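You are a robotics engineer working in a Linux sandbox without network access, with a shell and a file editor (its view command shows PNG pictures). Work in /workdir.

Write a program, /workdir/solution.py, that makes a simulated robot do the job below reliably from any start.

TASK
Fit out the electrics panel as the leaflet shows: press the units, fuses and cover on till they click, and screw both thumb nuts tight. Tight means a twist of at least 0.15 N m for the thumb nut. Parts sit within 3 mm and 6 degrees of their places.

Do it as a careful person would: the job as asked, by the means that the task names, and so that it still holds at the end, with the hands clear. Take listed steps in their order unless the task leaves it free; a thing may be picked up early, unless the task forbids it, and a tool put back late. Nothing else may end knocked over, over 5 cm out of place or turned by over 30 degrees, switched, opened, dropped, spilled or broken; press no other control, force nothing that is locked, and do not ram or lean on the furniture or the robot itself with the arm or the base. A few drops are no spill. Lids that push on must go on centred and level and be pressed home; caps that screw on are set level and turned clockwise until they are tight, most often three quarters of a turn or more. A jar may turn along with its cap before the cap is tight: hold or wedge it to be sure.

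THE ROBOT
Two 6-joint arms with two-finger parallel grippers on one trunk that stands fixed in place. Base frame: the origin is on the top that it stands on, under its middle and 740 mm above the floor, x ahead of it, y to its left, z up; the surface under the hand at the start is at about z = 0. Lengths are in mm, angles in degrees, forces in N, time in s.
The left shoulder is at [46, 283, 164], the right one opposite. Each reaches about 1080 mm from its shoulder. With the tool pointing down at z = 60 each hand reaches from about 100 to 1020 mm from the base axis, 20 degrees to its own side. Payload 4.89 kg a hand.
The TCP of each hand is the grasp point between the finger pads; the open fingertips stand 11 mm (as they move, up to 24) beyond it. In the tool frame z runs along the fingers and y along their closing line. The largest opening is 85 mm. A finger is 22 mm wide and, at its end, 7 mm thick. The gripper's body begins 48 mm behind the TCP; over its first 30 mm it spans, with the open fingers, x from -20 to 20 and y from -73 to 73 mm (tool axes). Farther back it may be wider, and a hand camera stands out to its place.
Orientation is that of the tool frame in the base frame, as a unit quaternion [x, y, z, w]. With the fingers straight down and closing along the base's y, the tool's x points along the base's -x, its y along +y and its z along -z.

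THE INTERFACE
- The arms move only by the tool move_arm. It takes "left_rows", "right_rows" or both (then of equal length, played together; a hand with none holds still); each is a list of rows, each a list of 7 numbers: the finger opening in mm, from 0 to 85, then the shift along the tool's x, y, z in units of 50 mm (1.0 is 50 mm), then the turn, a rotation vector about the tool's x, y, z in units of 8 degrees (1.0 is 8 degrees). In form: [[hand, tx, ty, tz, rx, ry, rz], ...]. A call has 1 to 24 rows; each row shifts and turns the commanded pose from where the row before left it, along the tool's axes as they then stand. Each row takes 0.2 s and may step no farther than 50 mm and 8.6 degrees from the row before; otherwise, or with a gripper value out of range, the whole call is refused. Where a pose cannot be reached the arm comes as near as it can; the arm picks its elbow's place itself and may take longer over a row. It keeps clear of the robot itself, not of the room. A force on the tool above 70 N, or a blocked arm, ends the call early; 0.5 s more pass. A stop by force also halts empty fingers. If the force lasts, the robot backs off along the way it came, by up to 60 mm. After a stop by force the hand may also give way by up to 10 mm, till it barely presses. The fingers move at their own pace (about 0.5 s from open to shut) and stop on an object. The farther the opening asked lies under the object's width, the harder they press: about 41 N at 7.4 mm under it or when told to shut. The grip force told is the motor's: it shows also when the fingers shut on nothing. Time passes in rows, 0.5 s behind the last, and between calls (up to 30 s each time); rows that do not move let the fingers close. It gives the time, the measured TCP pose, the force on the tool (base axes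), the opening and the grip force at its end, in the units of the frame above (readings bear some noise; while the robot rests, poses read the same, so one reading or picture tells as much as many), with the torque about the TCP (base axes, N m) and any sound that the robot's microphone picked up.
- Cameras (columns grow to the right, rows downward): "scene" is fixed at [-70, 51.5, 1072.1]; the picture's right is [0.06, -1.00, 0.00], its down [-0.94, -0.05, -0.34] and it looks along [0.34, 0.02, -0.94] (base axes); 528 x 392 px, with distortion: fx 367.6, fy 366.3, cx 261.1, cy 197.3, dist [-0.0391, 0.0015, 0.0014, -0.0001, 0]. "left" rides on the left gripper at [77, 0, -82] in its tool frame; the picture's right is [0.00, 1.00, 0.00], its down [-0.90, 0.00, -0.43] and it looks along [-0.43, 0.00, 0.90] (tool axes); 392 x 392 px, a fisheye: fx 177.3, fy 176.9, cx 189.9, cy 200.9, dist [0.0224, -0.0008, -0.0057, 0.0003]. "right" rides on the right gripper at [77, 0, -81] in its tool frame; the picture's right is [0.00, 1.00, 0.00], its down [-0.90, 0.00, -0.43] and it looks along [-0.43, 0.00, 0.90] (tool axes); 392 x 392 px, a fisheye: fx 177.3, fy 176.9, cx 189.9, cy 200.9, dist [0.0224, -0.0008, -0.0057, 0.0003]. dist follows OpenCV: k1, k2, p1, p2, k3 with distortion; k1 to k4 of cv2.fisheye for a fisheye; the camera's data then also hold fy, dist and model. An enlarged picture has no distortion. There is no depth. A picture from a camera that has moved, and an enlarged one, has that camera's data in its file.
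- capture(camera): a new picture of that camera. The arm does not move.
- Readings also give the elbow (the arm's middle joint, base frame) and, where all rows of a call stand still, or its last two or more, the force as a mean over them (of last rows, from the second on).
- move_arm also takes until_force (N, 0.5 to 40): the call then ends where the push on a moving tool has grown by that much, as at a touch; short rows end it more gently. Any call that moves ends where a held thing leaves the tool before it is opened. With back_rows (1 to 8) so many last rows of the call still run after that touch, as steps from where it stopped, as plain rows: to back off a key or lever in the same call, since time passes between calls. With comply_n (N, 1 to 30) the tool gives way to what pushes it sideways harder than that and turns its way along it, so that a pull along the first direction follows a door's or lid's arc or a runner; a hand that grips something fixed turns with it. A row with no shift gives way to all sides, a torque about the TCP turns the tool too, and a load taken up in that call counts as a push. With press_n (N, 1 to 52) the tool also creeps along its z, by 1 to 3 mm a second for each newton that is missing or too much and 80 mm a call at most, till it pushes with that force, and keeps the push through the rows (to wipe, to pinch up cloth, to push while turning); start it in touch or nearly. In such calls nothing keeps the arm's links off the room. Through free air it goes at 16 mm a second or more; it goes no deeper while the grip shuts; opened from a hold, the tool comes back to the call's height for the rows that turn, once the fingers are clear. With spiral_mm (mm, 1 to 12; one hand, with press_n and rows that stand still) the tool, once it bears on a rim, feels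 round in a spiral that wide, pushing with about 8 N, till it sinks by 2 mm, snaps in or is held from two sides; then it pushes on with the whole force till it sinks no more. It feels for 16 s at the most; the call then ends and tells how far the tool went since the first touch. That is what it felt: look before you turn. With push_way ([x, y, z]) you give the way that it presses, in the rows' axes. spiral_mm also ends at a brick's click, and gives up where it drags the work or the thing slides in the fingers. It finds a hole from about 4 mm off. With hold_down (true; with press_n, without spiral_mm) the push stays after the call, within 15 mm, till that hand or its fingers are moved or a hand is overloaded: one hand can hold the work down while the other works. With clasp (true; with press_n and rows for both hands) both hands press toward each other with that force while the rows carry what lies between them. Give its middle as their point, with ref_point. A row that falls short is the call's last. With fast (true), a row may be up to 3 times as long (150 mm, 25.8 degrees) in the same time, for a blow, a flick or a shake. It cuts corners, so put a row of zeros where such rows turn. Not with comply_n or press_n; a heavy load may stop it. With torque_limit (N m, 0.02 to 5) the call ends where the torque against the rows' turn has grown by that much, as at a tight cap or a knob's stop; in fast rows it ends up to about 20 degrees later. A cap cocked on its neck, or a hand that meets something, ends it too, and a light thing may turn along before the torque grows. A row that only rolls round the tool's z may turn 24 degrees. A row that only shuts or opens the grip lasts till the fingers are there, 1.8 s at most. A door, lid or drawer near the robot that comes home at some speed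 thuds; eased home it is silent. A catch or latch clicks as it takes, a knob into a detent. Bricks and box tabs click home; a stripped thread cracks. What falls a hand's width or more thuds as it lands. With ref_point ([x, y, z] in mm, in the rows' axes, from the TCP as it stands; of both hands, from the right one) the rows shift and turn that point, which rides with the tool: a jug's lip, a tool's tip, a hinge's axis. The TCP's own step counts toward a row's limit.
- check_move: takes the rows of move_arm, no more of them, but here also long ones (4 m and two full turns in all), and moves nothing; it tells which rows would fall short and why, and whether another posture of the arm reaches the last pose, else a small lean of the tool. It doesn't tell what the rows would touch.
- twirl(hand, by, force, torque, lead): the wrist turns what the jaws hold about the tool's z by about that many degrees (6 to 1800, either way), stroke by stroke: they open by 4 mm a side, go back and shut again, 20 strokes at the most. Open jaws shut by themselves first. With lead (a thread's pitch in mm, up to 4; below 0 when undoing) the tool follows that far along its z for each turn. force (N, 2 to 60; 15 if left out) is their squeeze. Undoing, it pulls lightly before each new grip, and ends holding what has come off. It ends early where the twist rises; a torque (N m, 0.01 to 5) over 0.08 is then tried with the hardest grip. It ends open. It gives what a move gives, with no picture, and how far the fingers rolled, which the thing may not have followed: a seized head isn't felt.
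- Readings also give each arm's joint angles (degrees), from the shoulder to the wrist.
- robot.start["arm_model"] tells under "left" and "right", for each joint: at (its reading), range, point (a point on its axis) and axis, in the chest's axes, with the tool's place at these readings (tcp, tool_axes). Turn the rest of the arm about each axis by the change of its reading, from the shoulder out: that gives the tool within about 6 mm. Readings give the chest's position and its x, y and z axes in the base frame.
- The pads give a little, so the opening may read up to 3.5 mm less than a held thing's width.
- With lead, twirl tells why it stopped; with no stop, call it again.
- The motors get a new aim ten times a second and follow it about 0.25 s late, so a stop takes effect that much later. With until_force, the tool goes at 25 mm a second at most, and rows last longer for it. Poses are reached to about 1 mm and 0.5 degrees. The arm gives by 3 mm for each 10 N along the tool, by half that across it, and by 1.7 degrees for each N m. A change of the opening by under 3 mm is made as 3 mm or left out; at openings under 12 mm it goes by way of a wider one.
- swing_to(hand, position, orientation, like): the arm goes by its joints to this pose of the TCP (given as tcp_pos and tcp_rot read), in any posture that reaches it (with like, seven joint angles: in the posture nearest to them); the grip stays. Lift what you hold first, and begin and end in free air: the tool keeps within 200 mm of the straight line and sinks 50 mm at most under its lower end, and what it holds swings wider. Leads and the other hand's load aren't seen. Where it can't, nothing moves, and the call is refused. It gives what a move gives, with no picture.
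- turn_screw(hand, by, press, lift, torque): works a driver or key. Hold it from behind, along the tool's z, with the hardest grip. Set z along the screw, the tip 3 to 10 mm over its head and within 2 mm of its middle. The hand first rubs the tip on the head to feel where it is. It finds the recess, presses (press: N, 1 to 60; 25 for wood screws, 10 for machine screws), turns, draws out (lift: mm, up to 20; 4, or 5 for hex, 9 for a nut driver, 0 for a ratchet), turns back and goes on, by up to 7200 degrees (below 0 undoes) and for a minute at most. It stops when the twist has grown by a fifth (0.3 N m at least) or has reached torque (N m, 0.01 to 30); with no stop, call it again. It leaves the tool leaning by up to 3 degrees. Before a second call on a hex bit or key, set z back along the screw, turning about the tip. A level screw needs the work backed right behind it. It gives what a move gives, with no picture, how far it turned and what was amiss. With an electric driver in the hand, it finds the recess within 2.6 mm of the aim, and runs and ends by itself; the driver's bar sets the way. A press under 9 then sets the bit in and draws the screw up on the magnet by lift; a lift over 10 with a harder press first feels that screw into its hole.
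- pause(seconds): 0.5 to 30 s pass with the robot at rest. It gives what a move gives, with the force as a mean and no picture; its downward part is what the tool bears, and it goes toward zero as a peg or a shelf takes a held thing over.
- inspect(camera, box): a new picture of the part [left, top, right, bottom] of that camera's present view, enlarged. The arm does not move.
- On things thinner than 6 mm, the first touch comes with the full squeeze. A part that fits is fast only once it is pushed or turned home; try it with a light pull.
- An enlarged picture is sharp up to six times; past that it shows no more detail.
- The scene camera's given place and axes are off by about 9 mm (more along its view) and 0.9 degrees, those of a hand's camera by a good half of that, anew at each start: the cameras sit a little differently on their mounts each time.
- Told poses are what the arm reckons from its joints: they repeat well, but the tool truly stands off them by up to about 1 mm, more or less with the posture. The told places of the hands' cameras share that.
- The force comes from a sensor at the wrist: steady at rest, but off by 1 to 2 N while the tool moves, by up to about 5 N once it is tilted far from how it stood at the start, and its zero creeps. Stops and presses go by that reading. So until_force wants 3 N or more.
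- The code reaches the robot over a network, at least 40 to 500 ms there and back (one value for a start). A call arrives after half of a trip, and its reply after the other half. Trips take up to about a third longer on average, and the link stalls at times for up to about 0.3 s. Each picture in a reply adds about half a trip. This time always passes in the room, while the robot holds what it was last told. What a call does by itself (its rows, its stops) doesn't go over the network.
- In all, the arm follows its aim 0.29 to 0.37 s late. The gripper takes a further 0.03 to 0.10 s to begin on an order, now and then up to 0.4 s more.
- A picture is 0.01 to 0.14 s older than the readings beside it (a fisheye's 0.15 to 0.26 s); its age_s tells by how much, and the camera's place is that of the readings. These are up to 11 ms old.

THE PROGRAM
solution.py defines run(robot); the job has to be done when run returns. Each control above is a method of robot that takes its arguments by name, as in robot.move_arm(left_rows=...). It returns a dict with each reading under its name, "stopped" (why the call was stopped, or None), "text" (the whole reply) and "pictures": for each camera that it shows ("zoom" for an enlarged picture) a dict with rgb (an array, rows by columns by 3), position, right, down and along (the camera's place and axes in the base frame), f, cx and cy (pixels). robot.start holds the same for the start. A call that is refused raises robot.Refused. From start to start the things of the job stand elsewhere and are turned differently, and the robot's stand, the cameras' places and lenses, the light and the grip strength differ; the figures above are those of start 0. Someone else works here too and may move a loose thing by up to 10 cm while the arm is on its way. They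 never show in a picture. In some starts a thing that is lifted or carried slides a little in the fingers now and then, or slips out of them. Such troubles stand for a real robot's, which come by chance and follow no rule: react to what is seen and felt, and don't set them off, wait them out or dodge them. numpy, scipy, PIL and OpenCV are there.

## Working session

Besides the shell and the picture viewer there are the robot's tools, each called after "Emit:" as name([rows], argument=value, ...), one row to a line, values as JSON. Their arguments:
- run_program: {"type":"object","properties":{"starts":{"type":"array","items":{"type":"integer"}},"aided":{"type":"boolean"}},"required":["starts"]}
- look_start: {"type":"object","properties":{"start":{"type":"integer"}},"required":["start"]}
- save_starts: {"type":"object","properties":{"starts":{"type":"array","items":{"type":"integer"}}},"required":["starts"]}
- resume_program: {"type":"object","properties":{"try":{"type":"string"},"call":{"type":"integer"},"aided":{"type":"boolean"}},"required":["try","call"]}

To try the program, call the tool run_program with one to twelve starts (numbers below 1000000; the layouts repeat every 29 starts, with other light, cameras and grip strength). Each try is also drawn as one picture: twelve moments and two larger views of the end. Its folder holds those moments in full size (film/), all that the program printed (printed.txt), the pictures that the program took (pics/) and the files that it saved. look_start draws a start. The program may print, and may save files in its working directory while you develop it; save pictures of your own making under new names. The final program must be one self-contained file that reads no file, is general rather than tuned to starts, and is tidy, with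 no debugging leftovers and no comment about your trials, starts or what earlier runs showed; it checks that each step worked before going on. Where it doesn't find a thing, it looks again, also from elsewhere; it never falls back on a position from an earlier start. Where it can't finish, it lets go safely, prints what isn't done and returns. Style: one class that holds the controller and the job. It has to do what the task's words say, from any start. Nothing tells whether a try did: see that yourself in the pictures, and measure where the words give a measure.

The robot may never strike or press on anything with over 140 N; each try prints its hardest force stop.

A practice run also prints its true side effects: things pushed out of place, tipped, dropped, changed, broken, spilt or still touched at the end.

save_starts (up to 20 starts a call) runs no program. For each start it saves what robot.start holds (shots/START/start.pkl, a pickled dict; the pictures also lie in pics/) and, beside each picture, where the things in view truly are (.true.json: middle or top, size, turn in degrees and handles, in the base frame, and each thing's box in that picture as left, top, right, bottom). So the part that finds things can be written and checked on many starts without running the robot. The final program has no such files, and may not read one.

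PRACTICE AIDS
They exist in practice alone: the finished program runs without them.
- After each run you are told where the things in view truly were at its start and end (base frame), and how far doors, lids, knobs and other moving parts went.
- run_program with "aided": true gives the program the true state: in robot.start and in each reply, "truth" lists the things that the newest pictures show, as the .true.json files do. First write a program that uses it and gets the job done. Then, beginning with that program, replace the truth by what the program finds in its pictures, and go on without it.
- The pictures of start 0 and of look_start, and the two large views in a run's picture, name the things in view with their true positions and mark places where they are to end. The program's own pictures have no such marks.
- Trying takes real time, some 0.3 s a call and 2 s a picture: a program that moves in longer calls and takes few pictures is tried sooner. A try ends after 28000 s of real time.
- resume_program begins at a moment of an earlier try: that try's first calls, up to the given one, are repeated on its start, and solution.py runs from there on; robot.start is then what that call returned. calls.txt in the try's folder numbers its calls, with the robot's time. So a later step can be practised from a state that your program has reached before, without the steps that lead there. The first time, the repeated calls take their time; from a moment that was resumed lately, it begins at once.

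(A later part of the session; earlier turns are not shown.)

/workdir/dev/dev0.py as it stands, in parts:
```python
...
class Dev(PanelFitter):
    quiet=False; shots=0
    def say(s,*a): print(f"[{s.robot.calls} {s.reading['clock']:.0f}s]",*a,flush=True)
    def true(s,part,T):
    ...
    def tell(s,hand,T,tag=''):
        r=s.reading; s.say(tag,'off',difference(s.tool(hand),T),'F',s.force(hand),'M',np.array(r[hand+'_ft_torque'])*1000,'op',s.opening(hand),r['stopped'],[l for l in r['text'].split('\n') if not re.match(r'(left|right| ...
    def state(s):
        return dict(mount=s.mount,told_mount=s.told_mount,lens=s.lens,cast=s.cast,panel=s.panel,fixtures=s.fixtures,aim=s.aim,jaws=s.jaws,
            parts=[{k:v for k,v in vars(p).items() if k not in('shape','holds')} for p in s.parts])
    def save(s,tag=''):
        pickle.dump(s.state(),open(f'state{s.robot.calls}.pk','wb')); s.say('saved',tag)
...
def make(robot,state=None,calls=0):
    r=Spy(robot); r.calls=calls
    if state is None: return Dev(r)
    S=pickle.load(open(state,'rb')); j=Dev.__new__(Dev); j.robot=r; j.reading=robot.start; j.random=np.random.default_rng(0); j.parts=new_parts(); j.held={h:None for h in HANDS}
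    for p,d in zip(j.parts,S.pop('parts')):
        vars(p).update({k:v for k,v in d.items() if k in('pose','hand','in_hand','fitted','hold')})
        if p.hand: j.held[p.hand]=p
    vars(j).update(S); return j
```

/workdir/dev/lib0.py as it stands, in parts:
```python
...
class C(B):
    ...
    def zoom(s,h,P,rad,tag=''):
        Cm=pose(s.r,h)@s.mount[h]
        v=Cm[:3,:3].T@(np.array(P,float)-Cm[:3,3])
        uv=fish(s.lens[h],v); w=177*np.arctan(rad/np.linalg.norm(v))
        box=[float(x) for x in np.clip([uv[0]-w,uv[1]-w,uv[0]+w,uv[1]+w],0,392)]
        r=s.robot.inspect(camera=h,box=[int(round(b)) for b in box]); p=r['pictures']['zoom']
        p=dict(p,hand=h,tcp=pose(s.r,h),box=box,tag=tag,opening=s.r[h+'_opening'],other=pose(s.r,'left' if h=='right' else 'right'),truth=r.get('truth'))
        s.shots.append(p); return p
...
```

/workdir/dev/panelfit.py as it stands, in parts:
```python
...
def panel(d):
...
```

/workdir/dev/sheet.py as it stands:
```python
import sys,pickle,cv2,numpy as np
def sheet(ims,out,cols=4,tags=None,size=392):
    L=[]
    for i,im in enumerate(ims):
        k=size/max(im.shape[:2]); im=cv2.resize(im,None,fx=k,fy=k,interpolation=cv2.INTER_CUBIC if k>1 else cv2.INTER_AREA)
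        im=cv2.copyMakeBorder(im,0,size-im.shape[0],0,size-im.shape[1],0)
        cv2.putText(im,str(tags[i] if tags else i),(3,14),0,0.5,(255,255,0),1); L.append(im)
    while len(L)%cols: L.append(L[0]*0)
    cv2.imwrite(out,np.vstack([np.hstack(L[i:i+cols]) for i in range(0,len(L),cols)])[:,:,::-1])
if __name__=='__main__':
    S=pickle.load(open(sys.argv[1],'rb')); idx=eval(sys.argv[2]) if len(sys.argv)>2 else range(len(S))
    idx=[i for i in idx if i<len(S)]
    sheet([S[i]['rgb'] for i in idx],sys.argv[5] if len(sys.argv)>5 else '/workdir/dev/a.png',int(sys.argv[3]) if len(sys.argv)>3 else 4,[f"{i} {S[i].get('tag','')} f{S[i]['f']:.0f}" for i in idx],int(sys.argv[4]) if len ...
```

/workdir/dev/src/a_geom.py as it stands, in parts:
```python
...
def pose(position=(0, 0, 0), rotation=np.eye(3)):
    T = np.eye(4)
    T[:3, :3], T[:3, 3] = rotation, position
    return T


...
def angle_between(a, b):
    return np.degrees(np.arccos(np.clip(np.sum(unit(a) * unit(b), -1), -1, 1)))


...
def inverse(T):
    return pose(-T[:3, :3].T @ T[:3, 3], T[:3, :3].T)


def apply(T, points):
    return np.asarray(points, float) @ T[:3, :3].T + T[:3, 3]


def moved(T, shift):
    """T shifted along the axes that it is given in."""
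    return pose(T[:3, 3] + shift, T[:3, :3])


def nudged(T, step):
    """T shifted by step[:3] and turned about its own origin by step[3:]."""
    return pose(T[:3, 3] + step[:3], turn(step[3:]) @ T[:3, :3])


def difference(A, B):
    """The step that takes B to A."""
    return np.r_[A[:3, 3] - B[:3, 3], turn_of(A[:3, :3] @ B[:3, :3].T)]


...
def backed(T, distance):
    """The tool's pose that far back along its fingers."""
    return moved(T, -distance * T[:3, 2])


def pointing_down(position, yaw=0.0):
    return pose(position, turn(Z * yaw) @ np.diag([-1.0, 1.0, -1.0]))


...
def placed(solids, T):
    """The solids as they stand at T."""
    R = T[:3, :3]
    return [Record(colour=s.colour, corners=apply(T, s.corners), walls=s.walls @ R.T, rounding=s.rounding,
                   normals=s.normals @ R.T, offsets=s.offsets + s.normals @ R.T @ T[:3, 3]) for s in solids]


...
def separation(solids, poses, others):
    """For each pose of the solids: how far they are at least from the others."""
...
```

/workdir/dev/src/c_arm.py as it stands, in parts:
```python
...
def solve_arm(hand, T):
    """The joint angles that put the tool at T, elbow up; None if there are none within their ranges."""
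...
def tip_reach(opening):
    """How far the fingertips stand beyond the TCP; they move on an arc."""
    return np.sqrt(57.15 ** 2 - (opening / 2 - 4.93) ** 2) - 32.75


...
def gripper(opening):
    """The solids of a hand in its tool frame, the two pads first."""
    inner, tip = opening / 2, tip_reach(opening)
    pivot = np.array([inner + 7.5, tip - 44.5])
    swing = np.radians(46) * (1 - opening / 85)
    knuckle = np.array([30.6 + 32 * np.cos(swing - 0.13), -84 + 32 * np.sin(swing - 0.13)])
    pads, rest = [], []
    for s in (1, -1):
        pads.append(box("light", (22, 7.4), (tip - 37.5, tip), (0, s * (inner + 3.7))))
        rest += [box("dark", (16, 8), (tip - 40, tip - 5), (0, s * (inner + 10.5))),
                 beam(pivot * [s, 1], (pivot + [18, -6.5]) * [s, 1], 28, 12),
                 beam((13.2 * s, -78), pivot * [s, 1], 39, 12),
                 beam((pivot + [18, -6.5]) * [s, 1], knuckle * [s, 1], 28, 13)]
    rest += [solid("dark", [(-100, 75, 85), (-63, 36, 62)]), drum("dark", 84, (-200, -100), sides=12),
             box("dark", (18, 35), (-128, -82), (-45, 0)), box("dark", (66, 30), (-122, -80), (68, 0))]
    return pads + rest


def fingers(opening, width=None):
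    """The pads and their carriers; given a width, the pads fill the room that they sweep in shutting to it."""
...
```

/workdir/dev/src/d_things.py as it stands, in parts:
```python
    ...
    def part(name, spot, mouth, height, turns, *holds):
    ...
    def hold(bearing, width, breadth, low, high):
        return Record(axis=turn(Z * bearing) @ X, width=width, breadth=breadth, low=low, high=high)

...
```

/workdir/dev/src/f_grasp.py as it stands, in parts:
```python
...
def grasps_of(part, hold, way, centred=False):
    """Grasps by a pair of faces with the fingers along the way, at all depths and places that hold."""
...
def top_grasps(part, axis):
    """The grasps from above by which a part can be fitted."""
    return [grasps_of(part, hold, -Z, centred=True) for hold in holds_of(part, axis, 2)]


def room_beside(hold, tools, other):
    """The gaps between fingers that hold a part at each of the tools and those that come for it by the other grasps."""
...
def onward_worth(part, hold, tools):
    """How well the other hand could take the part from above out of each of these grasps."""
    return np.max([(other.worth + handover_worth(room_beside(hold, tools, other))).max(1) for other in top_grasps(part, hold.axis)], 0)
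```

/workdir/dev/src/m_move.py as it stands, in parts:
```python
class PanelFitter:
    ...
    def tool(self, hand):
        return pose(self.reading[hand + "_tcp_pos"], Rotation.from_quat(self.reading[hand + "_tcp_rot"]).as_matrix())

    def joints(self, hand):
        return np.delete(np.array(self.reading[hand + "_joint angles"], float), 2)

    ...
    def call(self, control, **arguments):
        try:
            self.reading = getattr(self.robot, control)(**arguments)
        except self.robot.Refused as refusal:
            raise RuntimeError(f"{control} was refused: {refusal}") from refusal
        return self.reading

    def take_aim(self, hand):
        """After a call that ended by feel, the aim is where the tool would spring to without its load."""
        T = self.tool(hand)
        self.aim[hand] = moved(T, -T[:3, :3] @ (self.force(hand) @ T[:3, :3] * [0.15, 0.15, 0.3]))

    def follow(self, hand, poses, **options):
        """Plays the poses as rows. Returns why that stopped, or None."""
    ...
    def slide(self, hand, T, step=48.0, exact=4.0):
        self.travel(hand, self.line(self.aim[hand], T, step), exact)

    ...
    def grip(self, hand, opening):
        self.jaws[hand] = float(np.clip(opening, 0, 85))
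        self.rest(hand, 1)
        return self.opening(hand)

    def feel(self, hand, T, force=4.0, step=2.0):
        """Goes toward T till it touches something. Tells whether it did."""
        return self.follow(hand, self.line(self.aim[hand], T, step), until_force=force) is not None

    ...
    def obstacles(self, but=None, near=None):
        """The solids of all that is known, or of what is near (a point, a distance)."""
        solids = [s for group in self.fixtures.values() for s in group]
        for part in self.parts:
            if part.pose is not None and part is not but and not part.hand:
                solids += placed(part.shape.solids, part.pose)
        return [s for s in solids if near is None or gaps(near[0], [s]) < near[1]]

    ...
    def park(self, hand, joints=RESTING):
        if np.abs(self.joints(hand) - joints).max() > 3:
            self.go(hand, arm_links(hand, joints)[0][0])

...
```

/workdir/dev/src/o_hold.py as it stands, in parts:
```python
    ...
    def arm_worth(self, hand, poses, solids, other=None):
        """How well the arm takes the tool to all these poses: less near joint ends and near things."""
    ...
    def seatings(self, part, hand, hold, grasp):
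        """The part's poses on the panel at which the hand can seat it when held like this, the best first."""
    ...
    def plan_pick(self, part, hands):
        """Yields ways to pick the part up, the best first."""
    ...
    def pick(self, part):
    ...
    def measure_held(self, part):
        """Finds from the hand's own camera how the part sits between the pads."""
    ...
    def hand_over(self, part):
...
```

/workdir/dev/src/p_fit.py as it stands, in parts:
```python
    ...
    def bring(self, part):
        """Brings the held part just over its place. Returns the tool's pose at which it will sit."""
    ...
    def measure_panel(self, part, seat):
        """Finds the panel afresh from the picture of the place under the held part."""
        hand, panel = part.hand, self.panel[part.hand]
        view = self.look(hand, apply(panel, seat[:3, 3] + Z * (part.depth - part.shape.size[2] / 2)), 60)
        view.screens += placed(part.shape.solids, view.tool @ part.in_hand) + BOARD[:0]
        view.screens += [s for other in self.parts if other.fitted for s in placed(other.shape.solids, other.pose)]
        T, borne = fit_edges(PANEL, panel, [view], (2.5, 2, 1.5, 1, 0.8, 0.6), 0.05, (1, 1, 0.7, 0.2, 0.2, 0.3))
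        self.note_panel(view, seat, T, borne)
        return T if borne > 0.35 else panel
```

```bash
cd /workdir/runs/016_start1; head -6 printed.txt | cut -c1-250; cd /workdir/dev;  python - <<'E'
import cv2,glob
from sheet import sheet
sheet([cv2.imread(f)[:,:,::-1] for f in sorted(glob.glob('/workdir/runs/016_start1/v*.jpg'))+sorted(glob.glob('/workdir/runs/016_start1/pics/*zoom.png'))[-1:]],'a.png',4,size=390)
E
```

```text
[94 146s] held regulator left b0.86 [-0.  0.  0.] [ 0.1 -0.3 -0. ] err [ 0.9 -0.3 -0.9] tilt 0.4/0 v1
[95 146s] panel b0.86 [ 0.5 -0.3  0.2] [ 0.   0.  -0.1] v2
[96 148s] over off [-0.7  1.7 11.5  0.1  0.2  0. ] F [-0.4  0.5  0. ] M [-80. -50.  10.] op 26.0 None []
[97 151s] felt off [-0.6  1.   0.1  0.2 -0.   0. ] F [1.6 1.6 2.5] M [  50. -150.   20.] op 26.0 None []
[98 153s] rest off [-0.6  1.   0.1  0.2 -0.   0. ] F [1.6 1.5 2.5] M [  60. -110.   10.] op 26.0 None []
[99 159s] spiral off [-0.2  1.1 -1.7 -0.3 -0.2  0.8] F [-1.3  0.6  9.4] M [ 130. -130.  -40.] op 26.0 stopped in row 2 (left hand): it sank and bears again, or is held from two sides; the commanded pose is now the measured one ['the left tool went si
```

View /workdir/dev/a.png

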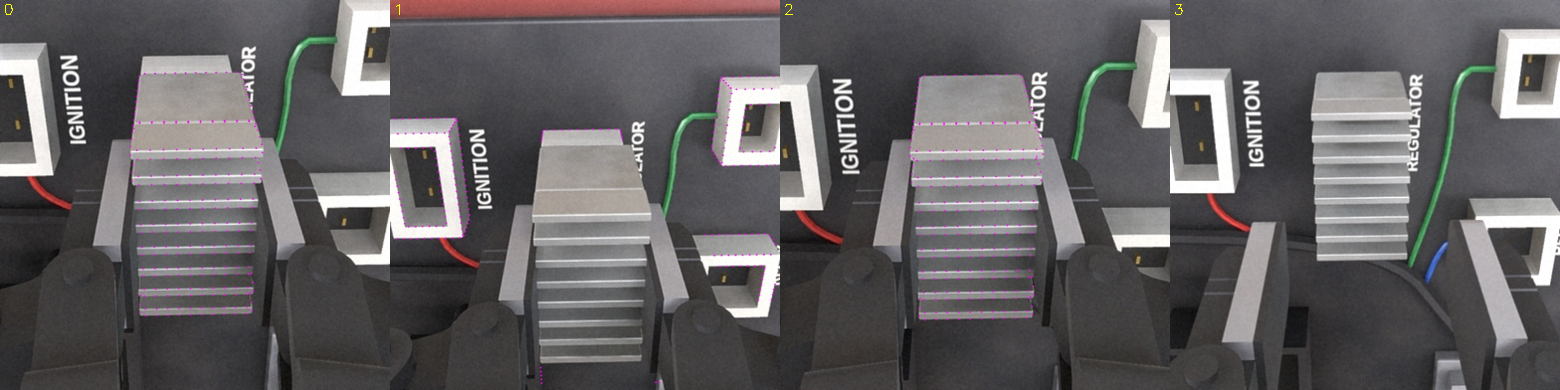

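```bash
cd /workdir/dev; python - <<'E'
s=open('src/c_arm.py').read()
s=s.replace('''box("dark", (16, 8), (tip - 40, tip - 5), (0, s * (inner + 10.5))),''','''box("dark", (16, 8), (tip - 40, tip - 7), (0, s * (inner + 10.5))),''')
open('src/c_arm.py','w').write(s)
s=open('src/p_fit.py').read()
s=s.replace(" + BOARD[:0]","")
s+='''
    def approach(self, hand, T):
        """Comes down on T in steps, each of which makes up for what the one before has missed."""
        for height in (2.5, 1, 0):
            self.aim[hand] = self.tool(hand)
            self.follow(hand, [moved(T, Z * height)])
            self.tell(hand, T, "appr")

    def press(self, hand, force, spiral=None):
        """Presses straight down, feeling round for a hole if a spiral is given. Tells whether something clicked."""
        options = {"spiral_mm": spiral} if spiral else {}
        self.follow(hand, [self.aim[hand]] * (2 if spiral else 10), press_n=force, push_way=(-self.aim[hand][2, :3]).tolist(), **options)
        return "heard" in self.reading

    def insert(self, part):
        hand = part.hand
        T = self.bring(part)
        self.approach(hand, moved(T, Z * (part.depth + 2)))
        self.feel(hand, moved(T, -2 * Z), 4, 1)
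        self.tell(hand, T, "felt")
        self.press(hand, 10 if part.name in ("thumb nut", "clamp bar", "battery") else 35, 3)
        self.tell(hand, T, "pressed")
        return T

    def let_go(self, part):
        hand = part.hand
        part.pose = self.tool(hand) @ part.in_hand
        self.grip(hand, part.hold.width + 8)
        part.hand = self.held[hand] = None
        self.slide(hand, backed(self.aim[hand], 35), step=15)

    def fit(self, part):
        if not part.hand:
            self.pick(part)
            self.save("picked")
        for _ in range(3):
            if self.seatings(part, part.hand, part.hold, inverse(part.in_hand)):
                break
            self.hand_over(part)
            self.save("handed")
        hand = part.hand
        T = self.insert(part)
        self.save("in")
        if part.name == "thumb nut":
            for _ in range(4):
                self.call("twirl", hand=hand, by=1800, torque=0.25, lead=1.0)
                self.tell(hand, T, "twirl")
                self.take_aim(hand)
                if self.reading["stopped"]:
                    break
        else:
            self.measure_held(part)
        self.let_go(part)
        part.fitted = True
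'''
open('src/p_fit.py','w').write(s)
s=open('dev0.py').read()
s=s.replace('''def say(s,*a): print(f"[{s.robot.calls} {s.reading['clock']:.0f}s]",*a,flush=True)''','''def say(s,*a): print(f"[{s.robot.calls} {s.reading['clock']:.0f}s]",*a,flush=True,file=open('log.txt','a'))''')
s=s.replace("r['stopped'],[l for l in r['text'].split('\\n') if not re.match(r'(left|right|chest)[_ ]|clock',l)])","[l.replace('; the commanded pose is now the measured one','') for l in r['text'].split('\\n') if not re.match(r'(left|right|chest)[_ ]|clock',l)])")
s=s.replace("np.array(r[hand+'_ft_torque'])*1000","r[hand+'_ft_torque']")
s+='''
def fit_all(j,which=range(13)):
    for i in which:
        p=j.parts[i]
        if p.fitted: continue
        j.say('-----',p.name)
        try: j.fit(p); j.save('fitted')
        except Exception as e:
            j.say('FAILED',traceback.format_exc()[-700:]); print('FAILED',p.name,e); j.save('failed')
            if p.hand: return
'''
open('dev0.py','w').write(s)
E
cat > /workdir/solution.py <<'E'
import sys; sys.path.insert(0,'/workdir/dev')
from dev0 import *
def run(robot):
    j=make(robot,'/workdir/runs/015_start1/state54.pk',54)
    fit_all(j)
E
cat > ov.py <<'E'
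import cv2,glob,sys
from sheet import sheet
d=glob.glob('/workdir/runs/'+sys.argv[1]+'*')[0]
F=[]
for a in sys.argv[2:]:
    F+=glob.glob(f'{d}/v{int(a[1:]):03d}_*.jpg') if a[0]=='v' else glob.glob(f'{d}/pics/{int(a):03d}_*.png')
sheet([cv2.imread(f)[:,:,::-1] for f in F],'/workdir/dev/a.png',min(4,len(F)),[f.split('/')[-1][:-4] for f in F],size=390)
E
```

```text
(no output)
```

Emit:
resume_program(try="015_start1", call=54, aided=true)

```text
start 1: the program ran to its end; ended at 453 s after 215 calls; force stops 0; side effects: el fuse red is still touched; picture: runs/017_start1/film.png
truly, at the start (base frame, mm): bike battery middle [476.0, 347.0, 58.0], turned -16.0 degrees; battery clamp bar middle [348.0, 317.0, 26.0], turned -90.0 degrees; thumb nut middle [174.0, 57.0, 7.0], turned 81.0 degrees; thumb nut middle [234.0, 170.0, 19.0], turned -23.0 degrees; red blade fuse middle [276.0, 411.0, 15.0], turned 130.0 degrees; blue blade fuse middle [174.0, 229.0, 3.0], turned -9.0 degrees; yellow blade fuse middle [226.0, 130.0, 15.0], turned -115.0 degrees; green blade fuse middle [136.0, 317.0, 3.0], turned 159.0 degrees; fuse cover middle [203.0, -144.0, 25.0], turned -9.0 degrees; ignition unit middle [398.0, -176.0, 38.0], turned -81.0 degrees; finned regulator middle [494.0, -256.0, 25.0], turned 171.0 degrees; starter relay middle [332.0, -212.0, 26.0], turned 151.0 degrees; flasher can middle [328.0, -307.0, 27.0], turned 39.0 degrees; electrics leaflet middle [627.0, 58.0, 133.0], turned -91.0 degrees; electrics panel middle [363.0, 55.0, 76.0], turned -90.0 degrees; electrics board middle [343.0, 55.0, 11.0], turned -90.0 degrees
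truly, at the end (base frame, mm): bike battery middle [476.0, 347.0, 58.0], turned -16.0 degrees; battery clamp bar middle [348.0, 317.0, 26.0], turned -90.0 degrees; thumb nut middle [174.0, 57.0, 7.0], turned 81.0 degrees; thumb nut middle [234.0, 170.0, 19.0], turned -23.0 degrees; red blade fuse middle [275.0, 410.0, 72.0], turned 130.0 degrees; blue blade fuse middle [174.0, 229.0, 3.0], turned -9.0 degrees; yellow blade fuse middle [226.0, 130.0, 15.0], turned -115.0 degrees; green blade fuse middle [136.0, 317.0, 3.0], turned 159.0 degrees; fuse cover middle [203.0, -144.0, 25.0], turned -9.0 degrees; ignition unit middle [421.0, -30.0, 61.0], turned 90.0 degrees; finned regulator middle [367.0, -30.0, 57.0], turned 90.0 degrees; starter relay middle [311.0, 15.0, 54.0], turned 90.0 degrees; flasher can middle [311.0, -50.0, 57.0], turned -90.0 degrees; orange washing basket middle [359.0, 579.0, 43.0], turned -87.0 degrees; blue work shirt middle [381.0, 588.0, 48.0], its own corners (two of the hem, then the upper outer ends) [[368.0, 682.0, 8.0], [401.0, 579.0, 6.0], [247.0, 661.0, 16.0], [438.0, 661.0, 5.0]], the middle of its top edge [354.0, 475.0, 8.0], 12% lying open; electrics panel middle [363.0, 55.0, 76.0], turned -90.0 degrees
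FAILED red fuse no way was found to hand it over
```

```bash
cd /workdir/runs/017_start1; grep -v "appr\|saved" log.txt | cut -c1-220
```

```text
[54 67s] ----- ignition unit
[72 100s] held ignition unit right b0.84 [ 0.5 -0.9 -0.2] [-0.2  0.6  0.1] err [ 0.1 -0.8 -0.5] tilt 0.6/0 v1
[77 112s] held ignition unit right b0.81 [ 0.4 -0.1 -0.3] [ 0.2  0.2 -0.1] err [ 0.6 -1.2 -0.1] tilt 0.1/1 v2
[78 112s] panel b0.78 [0.3 0.  0.2] [-0.   0.  -0.1] v3
[82 116s] felt off [-1.5  0.6  9.2  0.1 -0.2 -0.1] F [0.1 0.4 0.7] M [-0.06, 0.03, 0.0] op 23.9 ["stopped in row 5 (right hand): the force on the tool changed by as much as was asked; the commanded pose now lies on the r
[83 120s] pressed off [ 0.6  1.6 -0.1 -0.5 -0.1  0.6] F [0.1 0.3 8.5] M [-0.1, 0.03, -0.01] op 23.9 ['the right tool went since the first touch: [2.0, 1.1, -9.2]', 'heard: snap', 'stopped in row 2 (right hand): it sank a
[85 121s] held ignition unit right b0.85 [-0.  -0.  -0.2] [-0.1  0.2  0. ] err [ 0.4 -1.3 -0.4] tilt 0.7/0 v4
[87 123s] ----- regulator
[108 162s] held regulator right b0.70 [ 0.4 -1.1 -0.5] [-0.1 -0.2  0.1] err [ 0.3 -0.9  0.1] tilt 90.0/90 v5
[111 168s] held regulator right b0.76 [ 0.2 -0.  -0.2] [-0.2 -0.2  0. ] err [-0.6 -0.7 -0.5] tilt 33.7/33 v6
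[115 177s] taker regulator left b0.48 [ 0.   1.  -0.2] [ 0.1  0.  -0.1] err [-1.3 -0.8  0.1] tilt 33.5/33 v7
[123 186s] held regulator left b0.80 [ 1.3 -0.4  0.6] [ 0.  -0.4 -0.1] err [ 1.1 -1.1  0.1] tilt 33.7/33 v8
[129 203s] held regulator left b0.85 [ 0.  -0.   0.1] [-0.1  0.1  0. ] err [ 1.   0.2 -0.8] tilt 0.1/1 v9
[130 203s] panel b0.84 [ 0.3 -0.2  0.3] [ 0.   0.  -0.1] v10
[134 208s] felt off [-0.3  0.5  6.4  0.3  0.1 -0. ] F [ 0.   0.6 -0.3] M [0.06, -0.05, 0.02] op 26.0 ["stopped in row 8 (left hand): the force on the tool changed by as much as was asked; the commanded pose now lies on t
[135 216s] pressed off [ 0.3  1.4 -1.4 -1.4  0.   0.1] F [0.4 0.3 8.2] M [0.1, 0.02, 0.01] op 26.0 ['the left tool went since the first touch: [0.4, 0.9, -1.7]', 'heard: snap', 'stopped in row 2 (left hand): it sank and 
[137 217s] held regulator left b0.87 [-0.2 -0.  -0.5] [ 0.1 -1.7 -0. ] err [ 0.6 -0.5 -0.9] tilt 0.6/0 v11
[139 220s] ----- flasher
[162 259s] held flasher left b0.79 [-0.4 -0.4  0.5] [ 0.   0.1 -0.1] err [0.4 0.  0.4] tilt 90.9/90 v12
[168 281s] held flasher left b0.77 [ 0.3 -0.  -0.2] [0.  0.2 0.1] err [ 0.4 -0.5  0.8] tilt 48.4/48 v13
[171 289s] taker flasher right b0.76 [-0.4  0.6 -0. ] [ 0. -0. -0.] err [-0.1 -0.1  0. ] tilt 48.4/48 v14
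[179 298s] held flasher right b0.81 [-0.8 -1.1 -0.1] [0.1 0.  0. ] err [ 0.2 -1.6  0.3] tilt 48.3/49 v15
[185 312s] held flasher right b0.80 [-0.   0.   0.1] [-0.  0.  0.] err [-0.  -1.5  0.2] tilt 0.1/0 v16
[186 312s] panel b0.82 [ 0.2 -0.1 -0.2] [ 0.  0. -0.] v17
[190 319s] felt off [-0.1  0.   1.9  0.3  0.1 -0.1] F [0.5 0.3 1. ] M [-0.04, 0.04, 0.0] op 29.6 ["stopped in row 13 (right hand): the force on the tool changed by as much as was asked; the commanded pose now lies on the
[191 326s] pressed off [ 0.4  0.3  0.5 -0.2  0.4  1.1] F [-1.1 -1.1  9.6] M [-0.02, -0.02, -0.04] op 29.6 ['the right tool went since the first touch: [0.2, 0.2, -1.1]', 'heard: snap', 'stopped in row 2 (right hand): it 
[193 327s] held flasher right b0.76 [ 0. -0.  0.] [-0.  -0.4  0. ] err [-0.  -1.3 -0.3] tilt 0.1/0 v18
[195 329s] ----- relay
[214 354s] held relay right b0.83 [-1.  -1.1 -0.4] [ 0.  -0.8 -0. ] err [ 0.3 -0.3  0.3] tilt 90.3/90 v19
[219 370s] held relay right b0.81 [-0.1  0.   0.2] [-0.1 -0.8  0. ] err [-0.1 -1.  -0.1] tilt 46.6/46 v20
[222 375s] taker relay left b0.81 [-1.8 -1.2 -0.2] [-0.1  0.   0. ] err [ 0.6 -1.   0.1] tilt 46.5/46 v21
[230 384s] held relay left b0.80 [ 0.4 -0.6 -0.1] [-0.3 -1.1  0.2] err [ 0.7 -1.  -0.1] tilt 45.5/46 v22
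[237 404s] held relay left b0.75 [-0.1  0.  -0.2] [-0.1  0.1  0. ] err [ 1.2 -0.3 -0. ] tilt 0.5/1 v23
[238 404s] panel b0.63 [0.9 0.2 0.6] [-0.1  0.1 -0.1] v24
[242 409s] felt off [-0.1 -1.2  8.7  0.3  0.2 -0.2] F [-0.2  0.4  0.5] M [-0.04, -0.04, 0.01] op 27.9 ["stopped in row 7 (left hand): the force on the tool changed by as much as was asked; the commanded pose now lies on 
[243 413s] pressed off [-0.6  0.8 -0.8 -0.1  0.7 -0.2] F [-1.3  1.1  8.6] M [0.01, 0.1, 0.01] op 27.9 ['the left tool went since the first touch: [-0.6, 2.2, -9.2]', 'heard: snap', 'stopped in row 2 (left hand): it sank 
[245 414s] held relay left b0.75 [-0.1  0.  -0.1] [ 0.  -0.8 -0. ] err [ 0.7 -0.4 -0. ] tilt 1.7/0 v25
[247 417s] ----- red fuse
[269 453s] held red fuse right b0.73 [ 0.6 -1.1  0.3] [-0.1 -0.7  0.2] err [ 0.1 -1.  -1. ] tilt 86.6/87 v26
[269 453s] FAILED Traceback (most recent call last):
  File "/workdir/dev/dev0.py", line 60, in fit_all
    try: j.fit(p); j.save('fitted')
         ~~~~~^^^
  File "<sol>", line 1549, in fit
    self.hand_over(part)
    ~~~~~~~~~~~~~~^^^^^^
  File "<sol>", line 1463, in hand_over
    hold, grasp, P = self.plan_handover(part)
                     ~~~~~~~~~~~~~~~~~~^^^^^^
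  File "<sol>", line 1458, in plan_handover
    raise RuntimeError("no way was found to hand it over")
RuntimeError: no way was found to hand it over
```

```bash
cd /workdir/runs/017_start1; grep "appr" log.txt | cut -c1-70; cd /workdir/dev; python - <<'E'
s=open('dev0.py').read()
s=s.replace("aim=s.aim,jaws=s.jaws,","aim=s.aim,jaws=s.jaws,reading={k:v for k,v in s.reading.items() if k not in('pictures','truth')},")
s=s.replace("    vars(j).update(S); return j","    vars(j).update(S)\n    if robot.start: j.reading=robot.start\n    return j\ndef off(run,call):\n    return make(Record(start=None,Refused=Exception),glob.glob(f'/workdir/runs/{run}*/state{call}.pk')[0],call)")
s=s.replace("""[l.replace('; the commanded pose is now the measured one','') for l""","""[l.split('; the commanded')[0].split('hand): ')[-1] for l""")
open('dev0.py','w').write(s)
E
python ov.py 017 v26 v7 v21 v24; python - <<'E'
from dev0 import *
j=off('017',269); p=j.parts[4]
j.reading={'left_opening':60,'right_opening':19}
held_by=inverse(p.in_hand); print(held_by.round(2),p.hold, held_by[:3,3]+held_by[:3,2]*tip_reach(19))
for g in top_grasps(p,p.hold.axis):
    gap=room_beside(p.hold,held_by[None],g)[0]
    print(g.hold.width,(g.tools[:,2,3]-tip_reach(g.hold.width)),g.worth,gap)
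    print([len(j.seatings(p,'left',g.hold,T)) for T in g.tools])
E
```

```text
[79 113s] appr off [ 0.4 -1.   2.3  0.1 -0.2  0. ] F [0.1 0.5 0. ] M [
[80 114s] appr off [ 0.3  0.1  1.1 -0.1  0.3 -0.1] F [ 0.2  0.5 -0.1] 
[81 115s] appr off [-1.7  0.3 -0.4  0.1 -0.2 -0.1] F [ 0.5  0.5 -0.3] 
[131 204s] appr off [ 0.4  0.   2.9 -0.2 -0.1 -0. ] F [0.1 0.3 0.3] M 
[132 205s] appr off [ 0.5  0.1  0.5 -0.2 -0.1 -0. ] F [-0.3  0.2 -0.4]
[133 206s] appr off [-0.4 -0.5  0.4  0.3  0.1 -0. ] F [-0.4 -0.1 -0.4]
[187 314s] appr off [ 1.   0.5  2.3 -0.1 -0.  -0.1] F [ 0.  -0.1  0.6]
[188 315s] appr off [ 0.2 -0.1  1.2 -0.1 -0.  -0.1] F [0.3 0.1 0.5] M 
[189 315s] appr off [-0.1  0.2 -0.1  0.3  0.1 -0.1] F [0.3 0.4 0.3] M 
[239 405s] appr off [ 0.1  0.   2.4 -0.1 -0.   0.3] F [-0.1 -0.3 -0.9]
[240 406s] appr off [ 0.2  0.2  1.1 -0.1 -0.  -0.2] F [-0.3  0.1  0. ]
[241 407s] appr off [-0.3 -0.8 -0.   0.3  0.2 -0.2] F [-0.1  0.4 -0.6]
[[  0.   -1.    0.   -1.1]
 [ -0.3   0.    1.  -24. ]
 [ -1.   -0.   -0.3   4. ]
 [  0.    0.    0.    1. ]] namespace(axis=array([1., 0., 0.]), width=19, breadth=4.7, low=7, high=19.3) [-1.  -0.7 -2.5]
6 [ 6.3  5.7  5.   4.2  3.3  2.2  0.9 -0.7 -2.6 -4.8 -7.5] [-1.  -0.9 -0.8 -0.7 -0.6 -0.5 -0.5 -0.4 -0.3 -0.3 -0.3] [-2.7 -2.7 -2.7 -2.7 -2.7 -2.7 -2.7 -2.7 -2.7 -2.7 -2.7]
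[2, 2, 2, 2, 2, 2, 2, 2, 0, 0, 0]
19 [ 6.3  5.7  5.   4.2  3.3  2.2  0.9 -0.7 -2.6 -4.8 -7.5] [-1.7 -1.5 -1.5 -1.4 -1.3 -1.2 -1.2 -1.1 -1.  -1.  -1. ] [-5.4 -5.9 -6.5 -7.2 -8.1 -8.6 -8.6 -8.6 -8.6 -8.6 -8.6]
[2, 2, 2, 2, 2, 2, 2, 2, 0, 0, 0]
```

View /workdir/dev/a.png

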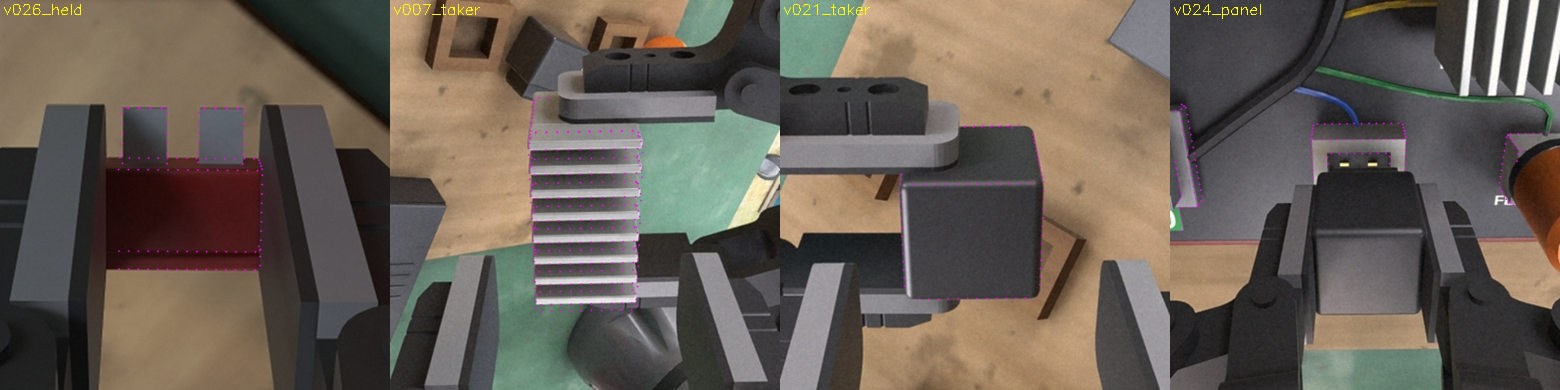

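```bash
cd /workdir/dev; python - <<'E'
from dev0 import *
j=off('017',269); p=j.parts[4]
j.reading={'left_opening':60,'right_opening':19,'left_joint angles':np.insert(STOWED,2,0),'right_joint angles':np.insert(RESTING,2,0)}
p.pose=moved(j.aim['right']@p.in_hand,-57*Z); p.hand=None; j.held['right']=None
print(p.pose.round(2))
t=time.time()
for o in itertools.islice(j.plan_pick(p,['right','left']),10):
    T=p.pose@o.grasp
    print(f'{time.time()-t:.1f}',o.hand,round(o.worth,2),o.hold.width,o.opening,round(o.above,1),o.grasp[:3,3],angle_between(T[:3,2],-Z).round(),solve_arm(o.hand,T),onward_worth(p,o.hold,o.grasp[None]))
hold=p.holds[1]
for way in (Y,):
    g=grasps_of(p,hold,way); on=onward_worth(p,hold,g.tools); above=separation(gripper(19),p.pose@g.tools,BOARD[2:3] and placed(BOARD[2:3],j.panel['right']))
    for T,w,o,a in zip(g.tools,g.worth,on,above):
        if a>0: print(T[:3,3],round(w,2),round(o,2),round(a,1))
E
```

```text
[[ -0.8   0.    0.6 274.7]
 [ -0.6  -0.   -0.8 409.5]
 [ -0.   -1.    0.1  14.5]
 [  0.    0.    0.    1. ]]
0.7 right -6.09 19 25.0 0.6 [  0.  -24.4  -2.4] 12.0 [ 63.6  55.8  54.6 115.5  79.2 114.5] [-2.2]
0.7 right -6.09 19 25.0 0.6 [  0.  -24.4  -2.4] 12.0 [ 63.6  55.8  54.6 115.5  79.2 -65.5] [-2.2]
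0.8 right -6.15 19 33.0 0.6 [  0.  -23.9   5.8] 12.0 [ 63.1  55.1  55.9 116.1  79.1 113.9] [-inf]
0.9 right -6.15 19 33.0 0.6 [  0.  -23.9   5.8] 12.0 [ 63.1  55.1  55.9 116.1  79.1 -66.1] [-inf]
0.9 right -6.19 19 33.0 1.0 [  0.  -24.4   3.9] 12.0 [ 63.2  55.2  55.6 115.9  79.1 114.1] [-inf]
1.0 right -6.19 19 33.0 1.0 [  0.  -24.4   3.9] 12.0 [ 63.2  55.2  55.6 115.9  79.1 -65.9] [-inf]
1.1 right -6.22 19 25.0 1.5 [  0.  -25.3  -2.2] 12.0 [ 63.6  55.7  54.6 115.4  79.1 114.4] [-2.2]
1.1 right -6.22 19 25.0 1.5 [  0.  -25.3  -2.2] 12.0 [ 63.6  55.7  54.6 115.4  79.1 -65.6] [-2.2]
1.2 right -6.91 19 33.0 1.1 [  0.  -25.    5.5] 25.0 [ 59.7  52.9  64.1 126.2  66.7 111.9] [-inf]
1.3 right -6.91 19 33.0 1.1 [  0.  -25.    5.5] 25.0 [ 59.7  52.9  64.1 126.2  66.7 -68.1] [-inf]
[  0.  -23.5  -8.3] -1.58 -0.95 0.5
[  0.  -23.5  -6.3] -1.45 -1.28 0.6
[  0.  -23.5  -4.4] -1.39 -inf 0.7
[  0.  -23.5  -2.4] -1.33 -inf 0.9
[  0.  -23.5  -0.4] -1.31 -inf 1.0
[  0.  -23.5   1.5] -1.31 -inf 1.1
[  0.  -23.5   3.5] -1.31 -inf 1.2
[  0.  -23.5   5.5] -1.31 -inf 1.3
[  0.  -23.5   7.4] -1.31 -inf 1.4
[  0.  -23.5   9.4] -1.36 -inf 1.5
[  0.  -23.5  11.4] -1.52 -inf 1.7
[  0.  -23.5  13.3] -1.64 -inf 1.8
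[  0.  -23.5  15.3] -1.86 -inf 1.9
[  0.  -22.9  -6.3] -1.39 -1.28 0.1
[  0.  -22.9  -4.4] -1.33 -inf 0.2
[  0.  -22.9  -2.4] -1.26 -inf 0.3
[  0.  -22.9  -0.4] -1.24 -inf 0.4
[  0.  -22.9   1.5] -1.24 -inf 0.5
[  0.  -22.9   3.5] -1.24 -inf 0.6
[  0.  -22.9   5.5] -1.24 -inf 0.8
[  0.  -22.9   7.4] -1.24 -inf 0.9
[  0.  -22.9   9.4] -1.29 -inf 1.0
[  0.  -22.9  11.4] -1.45 -inf 1.1
[  0.  -22.9  13.3] -1.57 -inf 1.2
[  0.  -22.9  15.3] -1.79 -inf 1.3
[  0.  -22.2   5.5] -1.16 -inf 0.1
[  0.  -22.2   7.4] -1.16 -inf 0.2
[  0.  -22.2   9.4] -1.2 -inf 0.3
[  0.  -22.2  11.4] -1.36 -inf 0.4
[  0.  -22.2  13.3] -1.48 -inf 0.5
[  0.  -22.2  15.3] -1.71 -inf 0.6
```

```bash
cd /workdir/dev; python - <<'E'
from dev0 import *
j=off('017',269); p=j.parts[4]
j.reading={'left_opening':60,'right_opening':19,'left_joint angles':np.insert(STOWED,2,0),'right_joint angles':np.insert(RESTING,2,0)}
p.pose=moved(j.aim['right']@p.in_hand,-57*Z); p.hand=None; j.held['right']=None
hold=p.holds[1]
g=grasps_of(p,hold,Y); i=np.argmin(np.linalg.norm(g.tools[:,:3,3]-[0,-23.5,-8.3],axis=1)); T=p.pose@g.tools[i]
around=j.obstacles(but=p,near=(T[:3,3],160))
for s in around: print(s.colour,s.corners.reshape(-1,3).min(0),s.corners.reshape(-1,3).max(0),[separation(fingers(o,19),T[None],[s]) for o in (25,33)],separation(gripper(33)[-3:],np.array([T,T@HALF_TURN]),[s]))
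print([j.arm_worth(h,[T@f,backed(T@f,50)],j.obstacles(but=p)) for h in HANDS for f in(np.eye(4),HALF_TURN)])
E
```

```text
mat [-1500. -1500.   -50.] [1500. 1500.    0.] [array([12.5], dtype=float32), array([12.5], dtype=float32)] [116.1 111.4]
dark [-17. 343.   0.] [137. 497.  60.] [array([97.1], dtype=float32), array([94.9], dtype=float32)] [112.7  97.3]
dark [ -2. 358.   0.] [122. 482. 235.] [array([84.8], dtype=float32), array([84.8], dtype=float32)] [96.8 84.3]
wood [ 188. -315.    0.] [498. 425.  12.] [array([0.5], dtype=float32), array([0.5], dtype=float32)] [104.1 101.8]
wood [207. 237.  12.] [239. 397.  20.] [array([8.4], dtype=float32), array([4.4], dtype=float32)] [97.7 95.7]
wood [328. 273.  12.] [368. 281.  22.] [array([103.4], dtype=float32), array([103.4], dtype=float32)] [103.4 105.4]
wood [328. 353.  12.] [368. 361.  22.] [array([59.9], dtype=float32), array([59.9], dtype=float32)] [100.1 102.1]
orange [205.  455.1   0. ] [514.1 697.1  85. ] [array([-18.1], dtype=float32), array([-18.9], dtype=float32)] [31.1 26.4]
blue [261.6 497.3   0. ] [457.5 654.9 120. ] [array([20.6], dtype=float32), array([20.6], dtype=float32)] [33.1 35.6]
green [130.7 304.    0.4] [146.9 325.5   6.9] [array([88.4], dtype=float32), array([87.7], dtype=float32)] [136.6 136.6]
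green [140.2 303.6  -0.4] [148.6 322.3   6.9] [array([87.7], dtype=float32), array([87.], dtype=float32)] [135.7 135.7]
light [127.8 318.1   3.3] [136.6 325.6   4.7] [array([91.6], dtype=float32), array([90.9], dtype=float32)] [141.9 141.9]
light [124.9 309.3   3.8] [133.7 316.8   5.2] [array([97.2], dtype=float32), array([93.3], dtype=float32)] [141.9 141.9]
light [338.9 233.2  13.8] [358.3 397.9  40.6] [array([47.9], dtype=float32), array([47.9], dtype=float32)] [87.8 96.5]
[-inf, -inf, np.float64(-0.3228245752645891), np.float64(-0.3228245752645891)]
```

```bash
cd /workdir/dev; python - <<'E'
from dev0 import *
j=off('017',269); p=j.parts[4]
p.pose=moved(j.aim['right']@p.in_hand,-57*Z)
hold=p.holds[1]
g=grasps_of(p,hold,Y); i=np.argmin(np.linalg.norm(g.tools[:,:3,3]-[0,-23.5,-8.3],axis=1)); T=p.pose@g.tools[i]
B=j.fixtures['basket'][0]; print(B.corners,B.normals.round(2).tolist(),B.offsets)
for s in fingers(25,19): c=apply(T,s.corners.reshape(-1,3)); print(c.min(0),c.max(0),separation([s],T[None],[B]))
E
```

```text
[[[495.2 686.7   0. ]
  [215.4 675.4   0. ]
  [223.9 465.5   0. ]
  [503.7 476.9   0. ]]

 [[504.8 697.1  85. ]
  [205.  684.9  85. ]
  [214.3 455.1  85. ]
  [514.1 467.3  85. ]]] [[-0.04, 0.99, -0.12], [-0.99, -0.04, -0.12], [0.04, -0.99, -0.12], [0.99, 0.04, -0.12], [0.0, 0.0, -1.0], [0.0, 0.0, 1.0]] [ 661.5 -241.  -452.9  519.     0.    85. ]
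[245.6 394.7  12.5] [269.1 419.8  51.3] [40.7]
[268.3 413.4  12.6] [291.8 438.6  51.4] [23.]
[242.  392.8  20. ] [259.6 411.6  53.9] [48.4]
[223.4 377.9  49.4] [266.9 420.8  72.8] [38.4]
[234.9 385.5  50.1] [272.5 431.1 123. ] [21.2]
[204.  365.6  54.8] [253.9 409.9 117. ] [48.6]
[277.4 422.1  20.2] [295.  440.9  54.1] [20.6]
[268.1 414.9  49.6] [311.6 457.7  73.1] [3.5]
[257.8 409.5  50.3] [300.8 449.5 123.1] [5.9]
[281.2 425.8  55.1] [327.1 474.2 117.5] [-18.1]
[207.9 365.   99.1] [321.1 476.9 139.6] [14.1]
[219.1 379.6 134.8] [305.9 466.5 239.5] [49.8]
[215.5 436.8 116.1] [255.8 474.8 163.2] [31.1]
[274.3 332.9 119.2] [341.1 404.6 165.1] [44.6]
```

```bash
cat > /workdir/solution.py <<'E'
import sys; sys.path.insert(0,'/workdir/dev')
from dev0 import *
def run(robot):
    j=make(robot,'/workdir/runs/015_start1/state54.pk',54)
    j.park('left'); h='right'
    T=pointing_down((421,-30,130),0)
    j.go(h,moved(T,30*Z)); j.slide(h,T)
    def st(d,n,tag,rows=1):
        for i in range(n):
            j.follow(h,[nudged(j.aim[h],np.array(d,float))]*rows); j.say(tag,np.round(difference(j.tool(h),j.aim[h]),2).tolist(),j.joints(h))
    st([0]*6,2,'0'); st([0.3,0,0,0,0,0],6,'x+'); st([-0.3,0,0,0,0,0],8,'x-'); st([0,0,-2,0,0,0],6,'z-'); st([0,0,0,0,0.1,0],6,'ry+'); st([0,0,0,0,-0.1,0],6,'ry-'); st([0,0,2,0,0,0],3,'z+'); st([0,0,-6,0,0,0],4,'z--'); st([0]*6,2,'0',5)
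E
```

```text
(no output)
```

Emit:
resume_program(try="015_start1", call=54)

```text
start 1: the program ran to its end; ended at 116 s after 46 calls; force stops 0; side effects: el panel is still touched; picture: runs/018_start1/film.png
truly, at the start (base frame, mm): bike battery middle [476.0, 347.0, 58.0], turned -16.0 degrees; battery clamp bar middle [348.0, 317.0, 26.0], turned -90.0 degrees; thumb nut middle [174.0, 57.0, 7.0], turned 81.0 degrees; thumb nut middle [234.0, 170.0, 19.0], turned -23.0 degrees; red blade fuse middle [276.0, 411.0, 15.0], turned 130.0 degrees; blue blade fuse middle [174.0, 229.0, 3.0], turned -9.0 degrees; yellow blade fuse middle [226.0, 130.0, 15.0], turned -115.0 degrees; green blade fuse middle [136.0, 317.0, 3.0], turned 159.0 degrees; fuse cover middle [203.0, -144.0, 25.0], turned -9.0 degrees; ignition unit middle [398.0, -176.0, 38.0], turned -81.0 degrees; finned regulator middle [494.0, -256.0, 25.0], turned 171.0 degrees; starter relay middle [332.0, -212.0, 26.0], turned 151.0 degrees; flasher can middle [328.0, -307.0, 27.0], turned 39.0 degrees; electrics leaflet middle [627.0, 58.0, 133.0], turned -91.0 degrees; electrics panel middle [363.0, 55.0, 76.0], turned -90.0 degrees; electrics board middle [343.0, 55.0, 11.0], turned -90.0 degrees
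truly, at the end (base frame, mm): bike battery middle [476.0, 347.0, 58.0], turned -16.0 degrees; battery clamp bar middle [348.0, 317.0, 26.0], turned -90.0 degrees; thumb nut middle [174.0, 57.0, 7.0], turned 81.0 degrees; thumb nut middle [234.0, 170.0, 19.0], turned -23.0 degrees; red blade fuse middle [276.0, 411.0, 15.0], turned 130.0 degrees; blue blade fuse middle [174.0, 229.0, 3.0], turned -9.0 degrees; yellow blade fuse middle [226.0, 130.0, 15.0], turned -115.0 degrees; fuse cover middle [203.0, -144.0, 25.0], turned -9.0 degrees; ignition unit middle [398.0, -176.0, 38.0], turned -81.0 degrees; finned regulator middle [494.0, -256.0, 25.0], turned 171.0 degrees; starter relay middle [332.0, -212.0, 26.0], turned 147.0 degrees; flasher can middle [327.0, -305.0, 27.0], turned 123.0 degrees; electrics panel middle [363.0, 55.0, 76.0], turned -90.0 degrees; electrics board middle [343.0, 55.0, 11.0], turned -90.0 degrees; electrics leaflet middle [627.0, 58.0, 133.0], turned -91.0 degrees; blue work shirt middle [381.0, 588.0, 48.0], its own corners (two of the hem, then the upper outer ends) [[368.0, 682.0, 8.0], [401.0, 579.0, 6.0], [247.0, 661.0, 16.0], [438.0, 661.0, 5.0]], the middle of its top edge [354.0, 475.0, 8.0], 12% lying open
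```

```bash
cd /workdir/runs/018_start1; cut -d']' -f2- log.txt | tr -d ','
```

```text
 0 [0.5 0.5 0.3 0.23 0.23 -0.34] [ 32.5  11.3 110.9 122.1  89.8  32.8]
 0 [0.5 0.5 0.4 0.23 0.23 -0.34] [ 32.5  11.3 110.9 122.1  89.8  32.8]
 x+ [0.2 0.5 0.4 0.23 0.23 -0.34] [ 32.5  11.3 110.9 122.1  89.8  32.8]
 x+ [0.7 1.0 0.4 0.23 0.23 -0.34] [ 32.5  11.4 110.7 122.   89.8  32.8]
 x+ [0.4 1.0 0.3 0.23 0.23 -0.34] [ 32.5  11.4 110.7 122.   89.8  32.8]
 x+ [0.5 -0.1 0.4 0.23 0.23 -0.34] [ 32.4  11.3 110.8 122.1  89.7  32.7]
 x+ [0.2 -0.1 0.4 0.23 0.23 -0.34] [ 32.4  11.3 110.8 122.   89.8  32.7]
 x+ [0.8 0.6 0.4 0.23 0.23 -0.34] [ 32.4  11.4 110.6 122.   89.8  32.6]
 x- [1.1 0.7 0.4 0.23 0.23 -0.34] [ 32.4  11.4 110.6 122.   89.8  32.6]
 x- [0.4 0.3 0.2 0.23 0.23 -0.34] [ 32.4  11.3 110.8 122.1  89.8  32.7]
 x- [0.8 0.3 0.2 0.23 0.23 -0.34] [ 32.4  11.3 110.8 122.1  89.8  32.7]
 x- [1.1 0.3 0.3 0.23 0.23 -0.34] [ 32.4  11.3 110.8 122.1  89.8  32.7]
 x- [0.9 1.1 0.0 0.23 0.23 -0.34] [ 32.5  11.4 110.7 122.   89.8  32.8]
 x- [0.1 0.7 0.1 0.23 0.23 -0.34] [ 32.5  11.3 110.9 122.1  89.8  32.8]
 x- [0.5 0.7 0.2 0.23 0.23 -0.34] [ 32.5  11.3 110.9 122.1  89.8  32.8]
 x- [0.8 0.8 0.2 0.23 0.23 -0.34] [ 32.5  11.3 110.9 122.1  89.8  32.8]
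 z- [0.9 0.6 0.1 0.23 0.23 -0.34] [ 32.5  11.4 111.  122.4  89.8  32.8]
 z- [0.9 0.9 0.3 0.23 0.23 -0.34] [ 32.5  11.6 111.2 122.7  89.8  32.8]
 z- [1.0 0.7 0.2 0.23 0.23 -0.34] [ 32.5  11.7 111.3 123.   89.8  32.8]
 z- [0.8 0.7 -0.1 0.23 0.23 -0.34] [ 32.5  11.9 111.5 123.3  89.8  32.8]
 z- [0.9 0.6 0.0 0.23 0.23 -0.34] [ 32.5  12.1 111.6 123.6  89.8  32.8]
 z- [1.0 0.8 0.4 0.23 0.23 -0.34] [ 32.5  12.2 111.8 123.9  89.8  32.8]
 ry+ [0.9 0.8 0.0 0.23 0.13 -0.34] [ 32.5  12.2 111.8 124.   89.8  32.8]
 ry+ [0.9 0.8 0.0 0.23 0.03 -0.34] [ 32.5  12.2 111.8 123.9  89.8  32.8]
 ry+ [0.9 0.8 0.0 0.23 -0.07 -0.34] [ 32.5  12.2 111.8 124.   89.8  32.8]
 ry+ [0.9 0.8 0.0 0.23 -0.17 -0.34] [ 32.5  12.2 111.8 124.   89.8  32.8]
 ry+ [1.0 0.8 -0.1 -0.0 0.07 -0.23] [ 32.5  12.4 111.4 123.3  89.7  32.8]
 ry+ [1.0 0.8 0.0 -0.0 -0.03 -0.23] [ 32.5  12.4 111.4 123.3  89.7  32.8]
 ry- [1.0 0.8 0.0 -0.0 0.07 -0.23] [ 32.5  12.4 111.4 123.3  89.7  32.8]
 ry- [1.0 0.8 0.0 -0.0 0.17 -0.23] [ 32.5  12.4 111.4 123.3  89.7  32.8]
 ry- [1.0 0.8 0.0 -0.0 0.27 -0.23] [ 32.5  12.4 111.4 123.3  89.7  32.8]
 ry- [0.9 0.8 0.0 0.23 0.03 -0.34] [ 32.5  12.2 111.8 124.   89.8  32.8]
 ry- [0.9 0.8 -0.1 0.23 0.13 -0.34] [ 32.5  12.2 111.8 124.   89.7  32.8]
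 ry- [0.9 0.8 -0.1 0.23 0.23 -0.34] [ 32.5  12.2 111.8 124.   89.7  32.8]
 z+ [0.8 0.6 0.1 0.23 0.23 -0.34] [ 32.5  12.  111.7 123.7  89.7  32.8]
 z+ [0.9 0.9 0.3 0.23 0.23 -0.34] [ 32.5  11.9 111.5 123.4  89.7  32.8]
 z+ [0.7 0.5 0.2 0.23 0.23 -0.34] [ 32.5  11.7 111.4 123.   89.7  32.8]
 z-- [1.0 0.9 0.9 0.23 0.23 -0.34] [ 32.5  12.2 111.7 123.8  89.7  32.8]
 z-- [1.0 1.0 0.5 0.23 0.23 -0.34] [ 32.5  12.7 112.1 124.8  89.7  32.8]
 z-- [0.8 0.8 0.8 0.34 0.23 -0.34] [ 32.5  13.1 112.6 125.7  89.6  32.8]
 z-- [1.9 1.0 4.2 1.15 0.11 -0.34] [ 32.1  13.2 113.2 127.   88.9  32.4]
 0 [1.9 1.0 4.2 1.15 0.11 -0.34] [ 32.1  13.2 113.2 127.   88.9  32.4]
 0 [1.9 1.0 4.2 1.15 0.11 -0.34] [ 32.1  13.2 113.2 127.   88.9  32.4]
```

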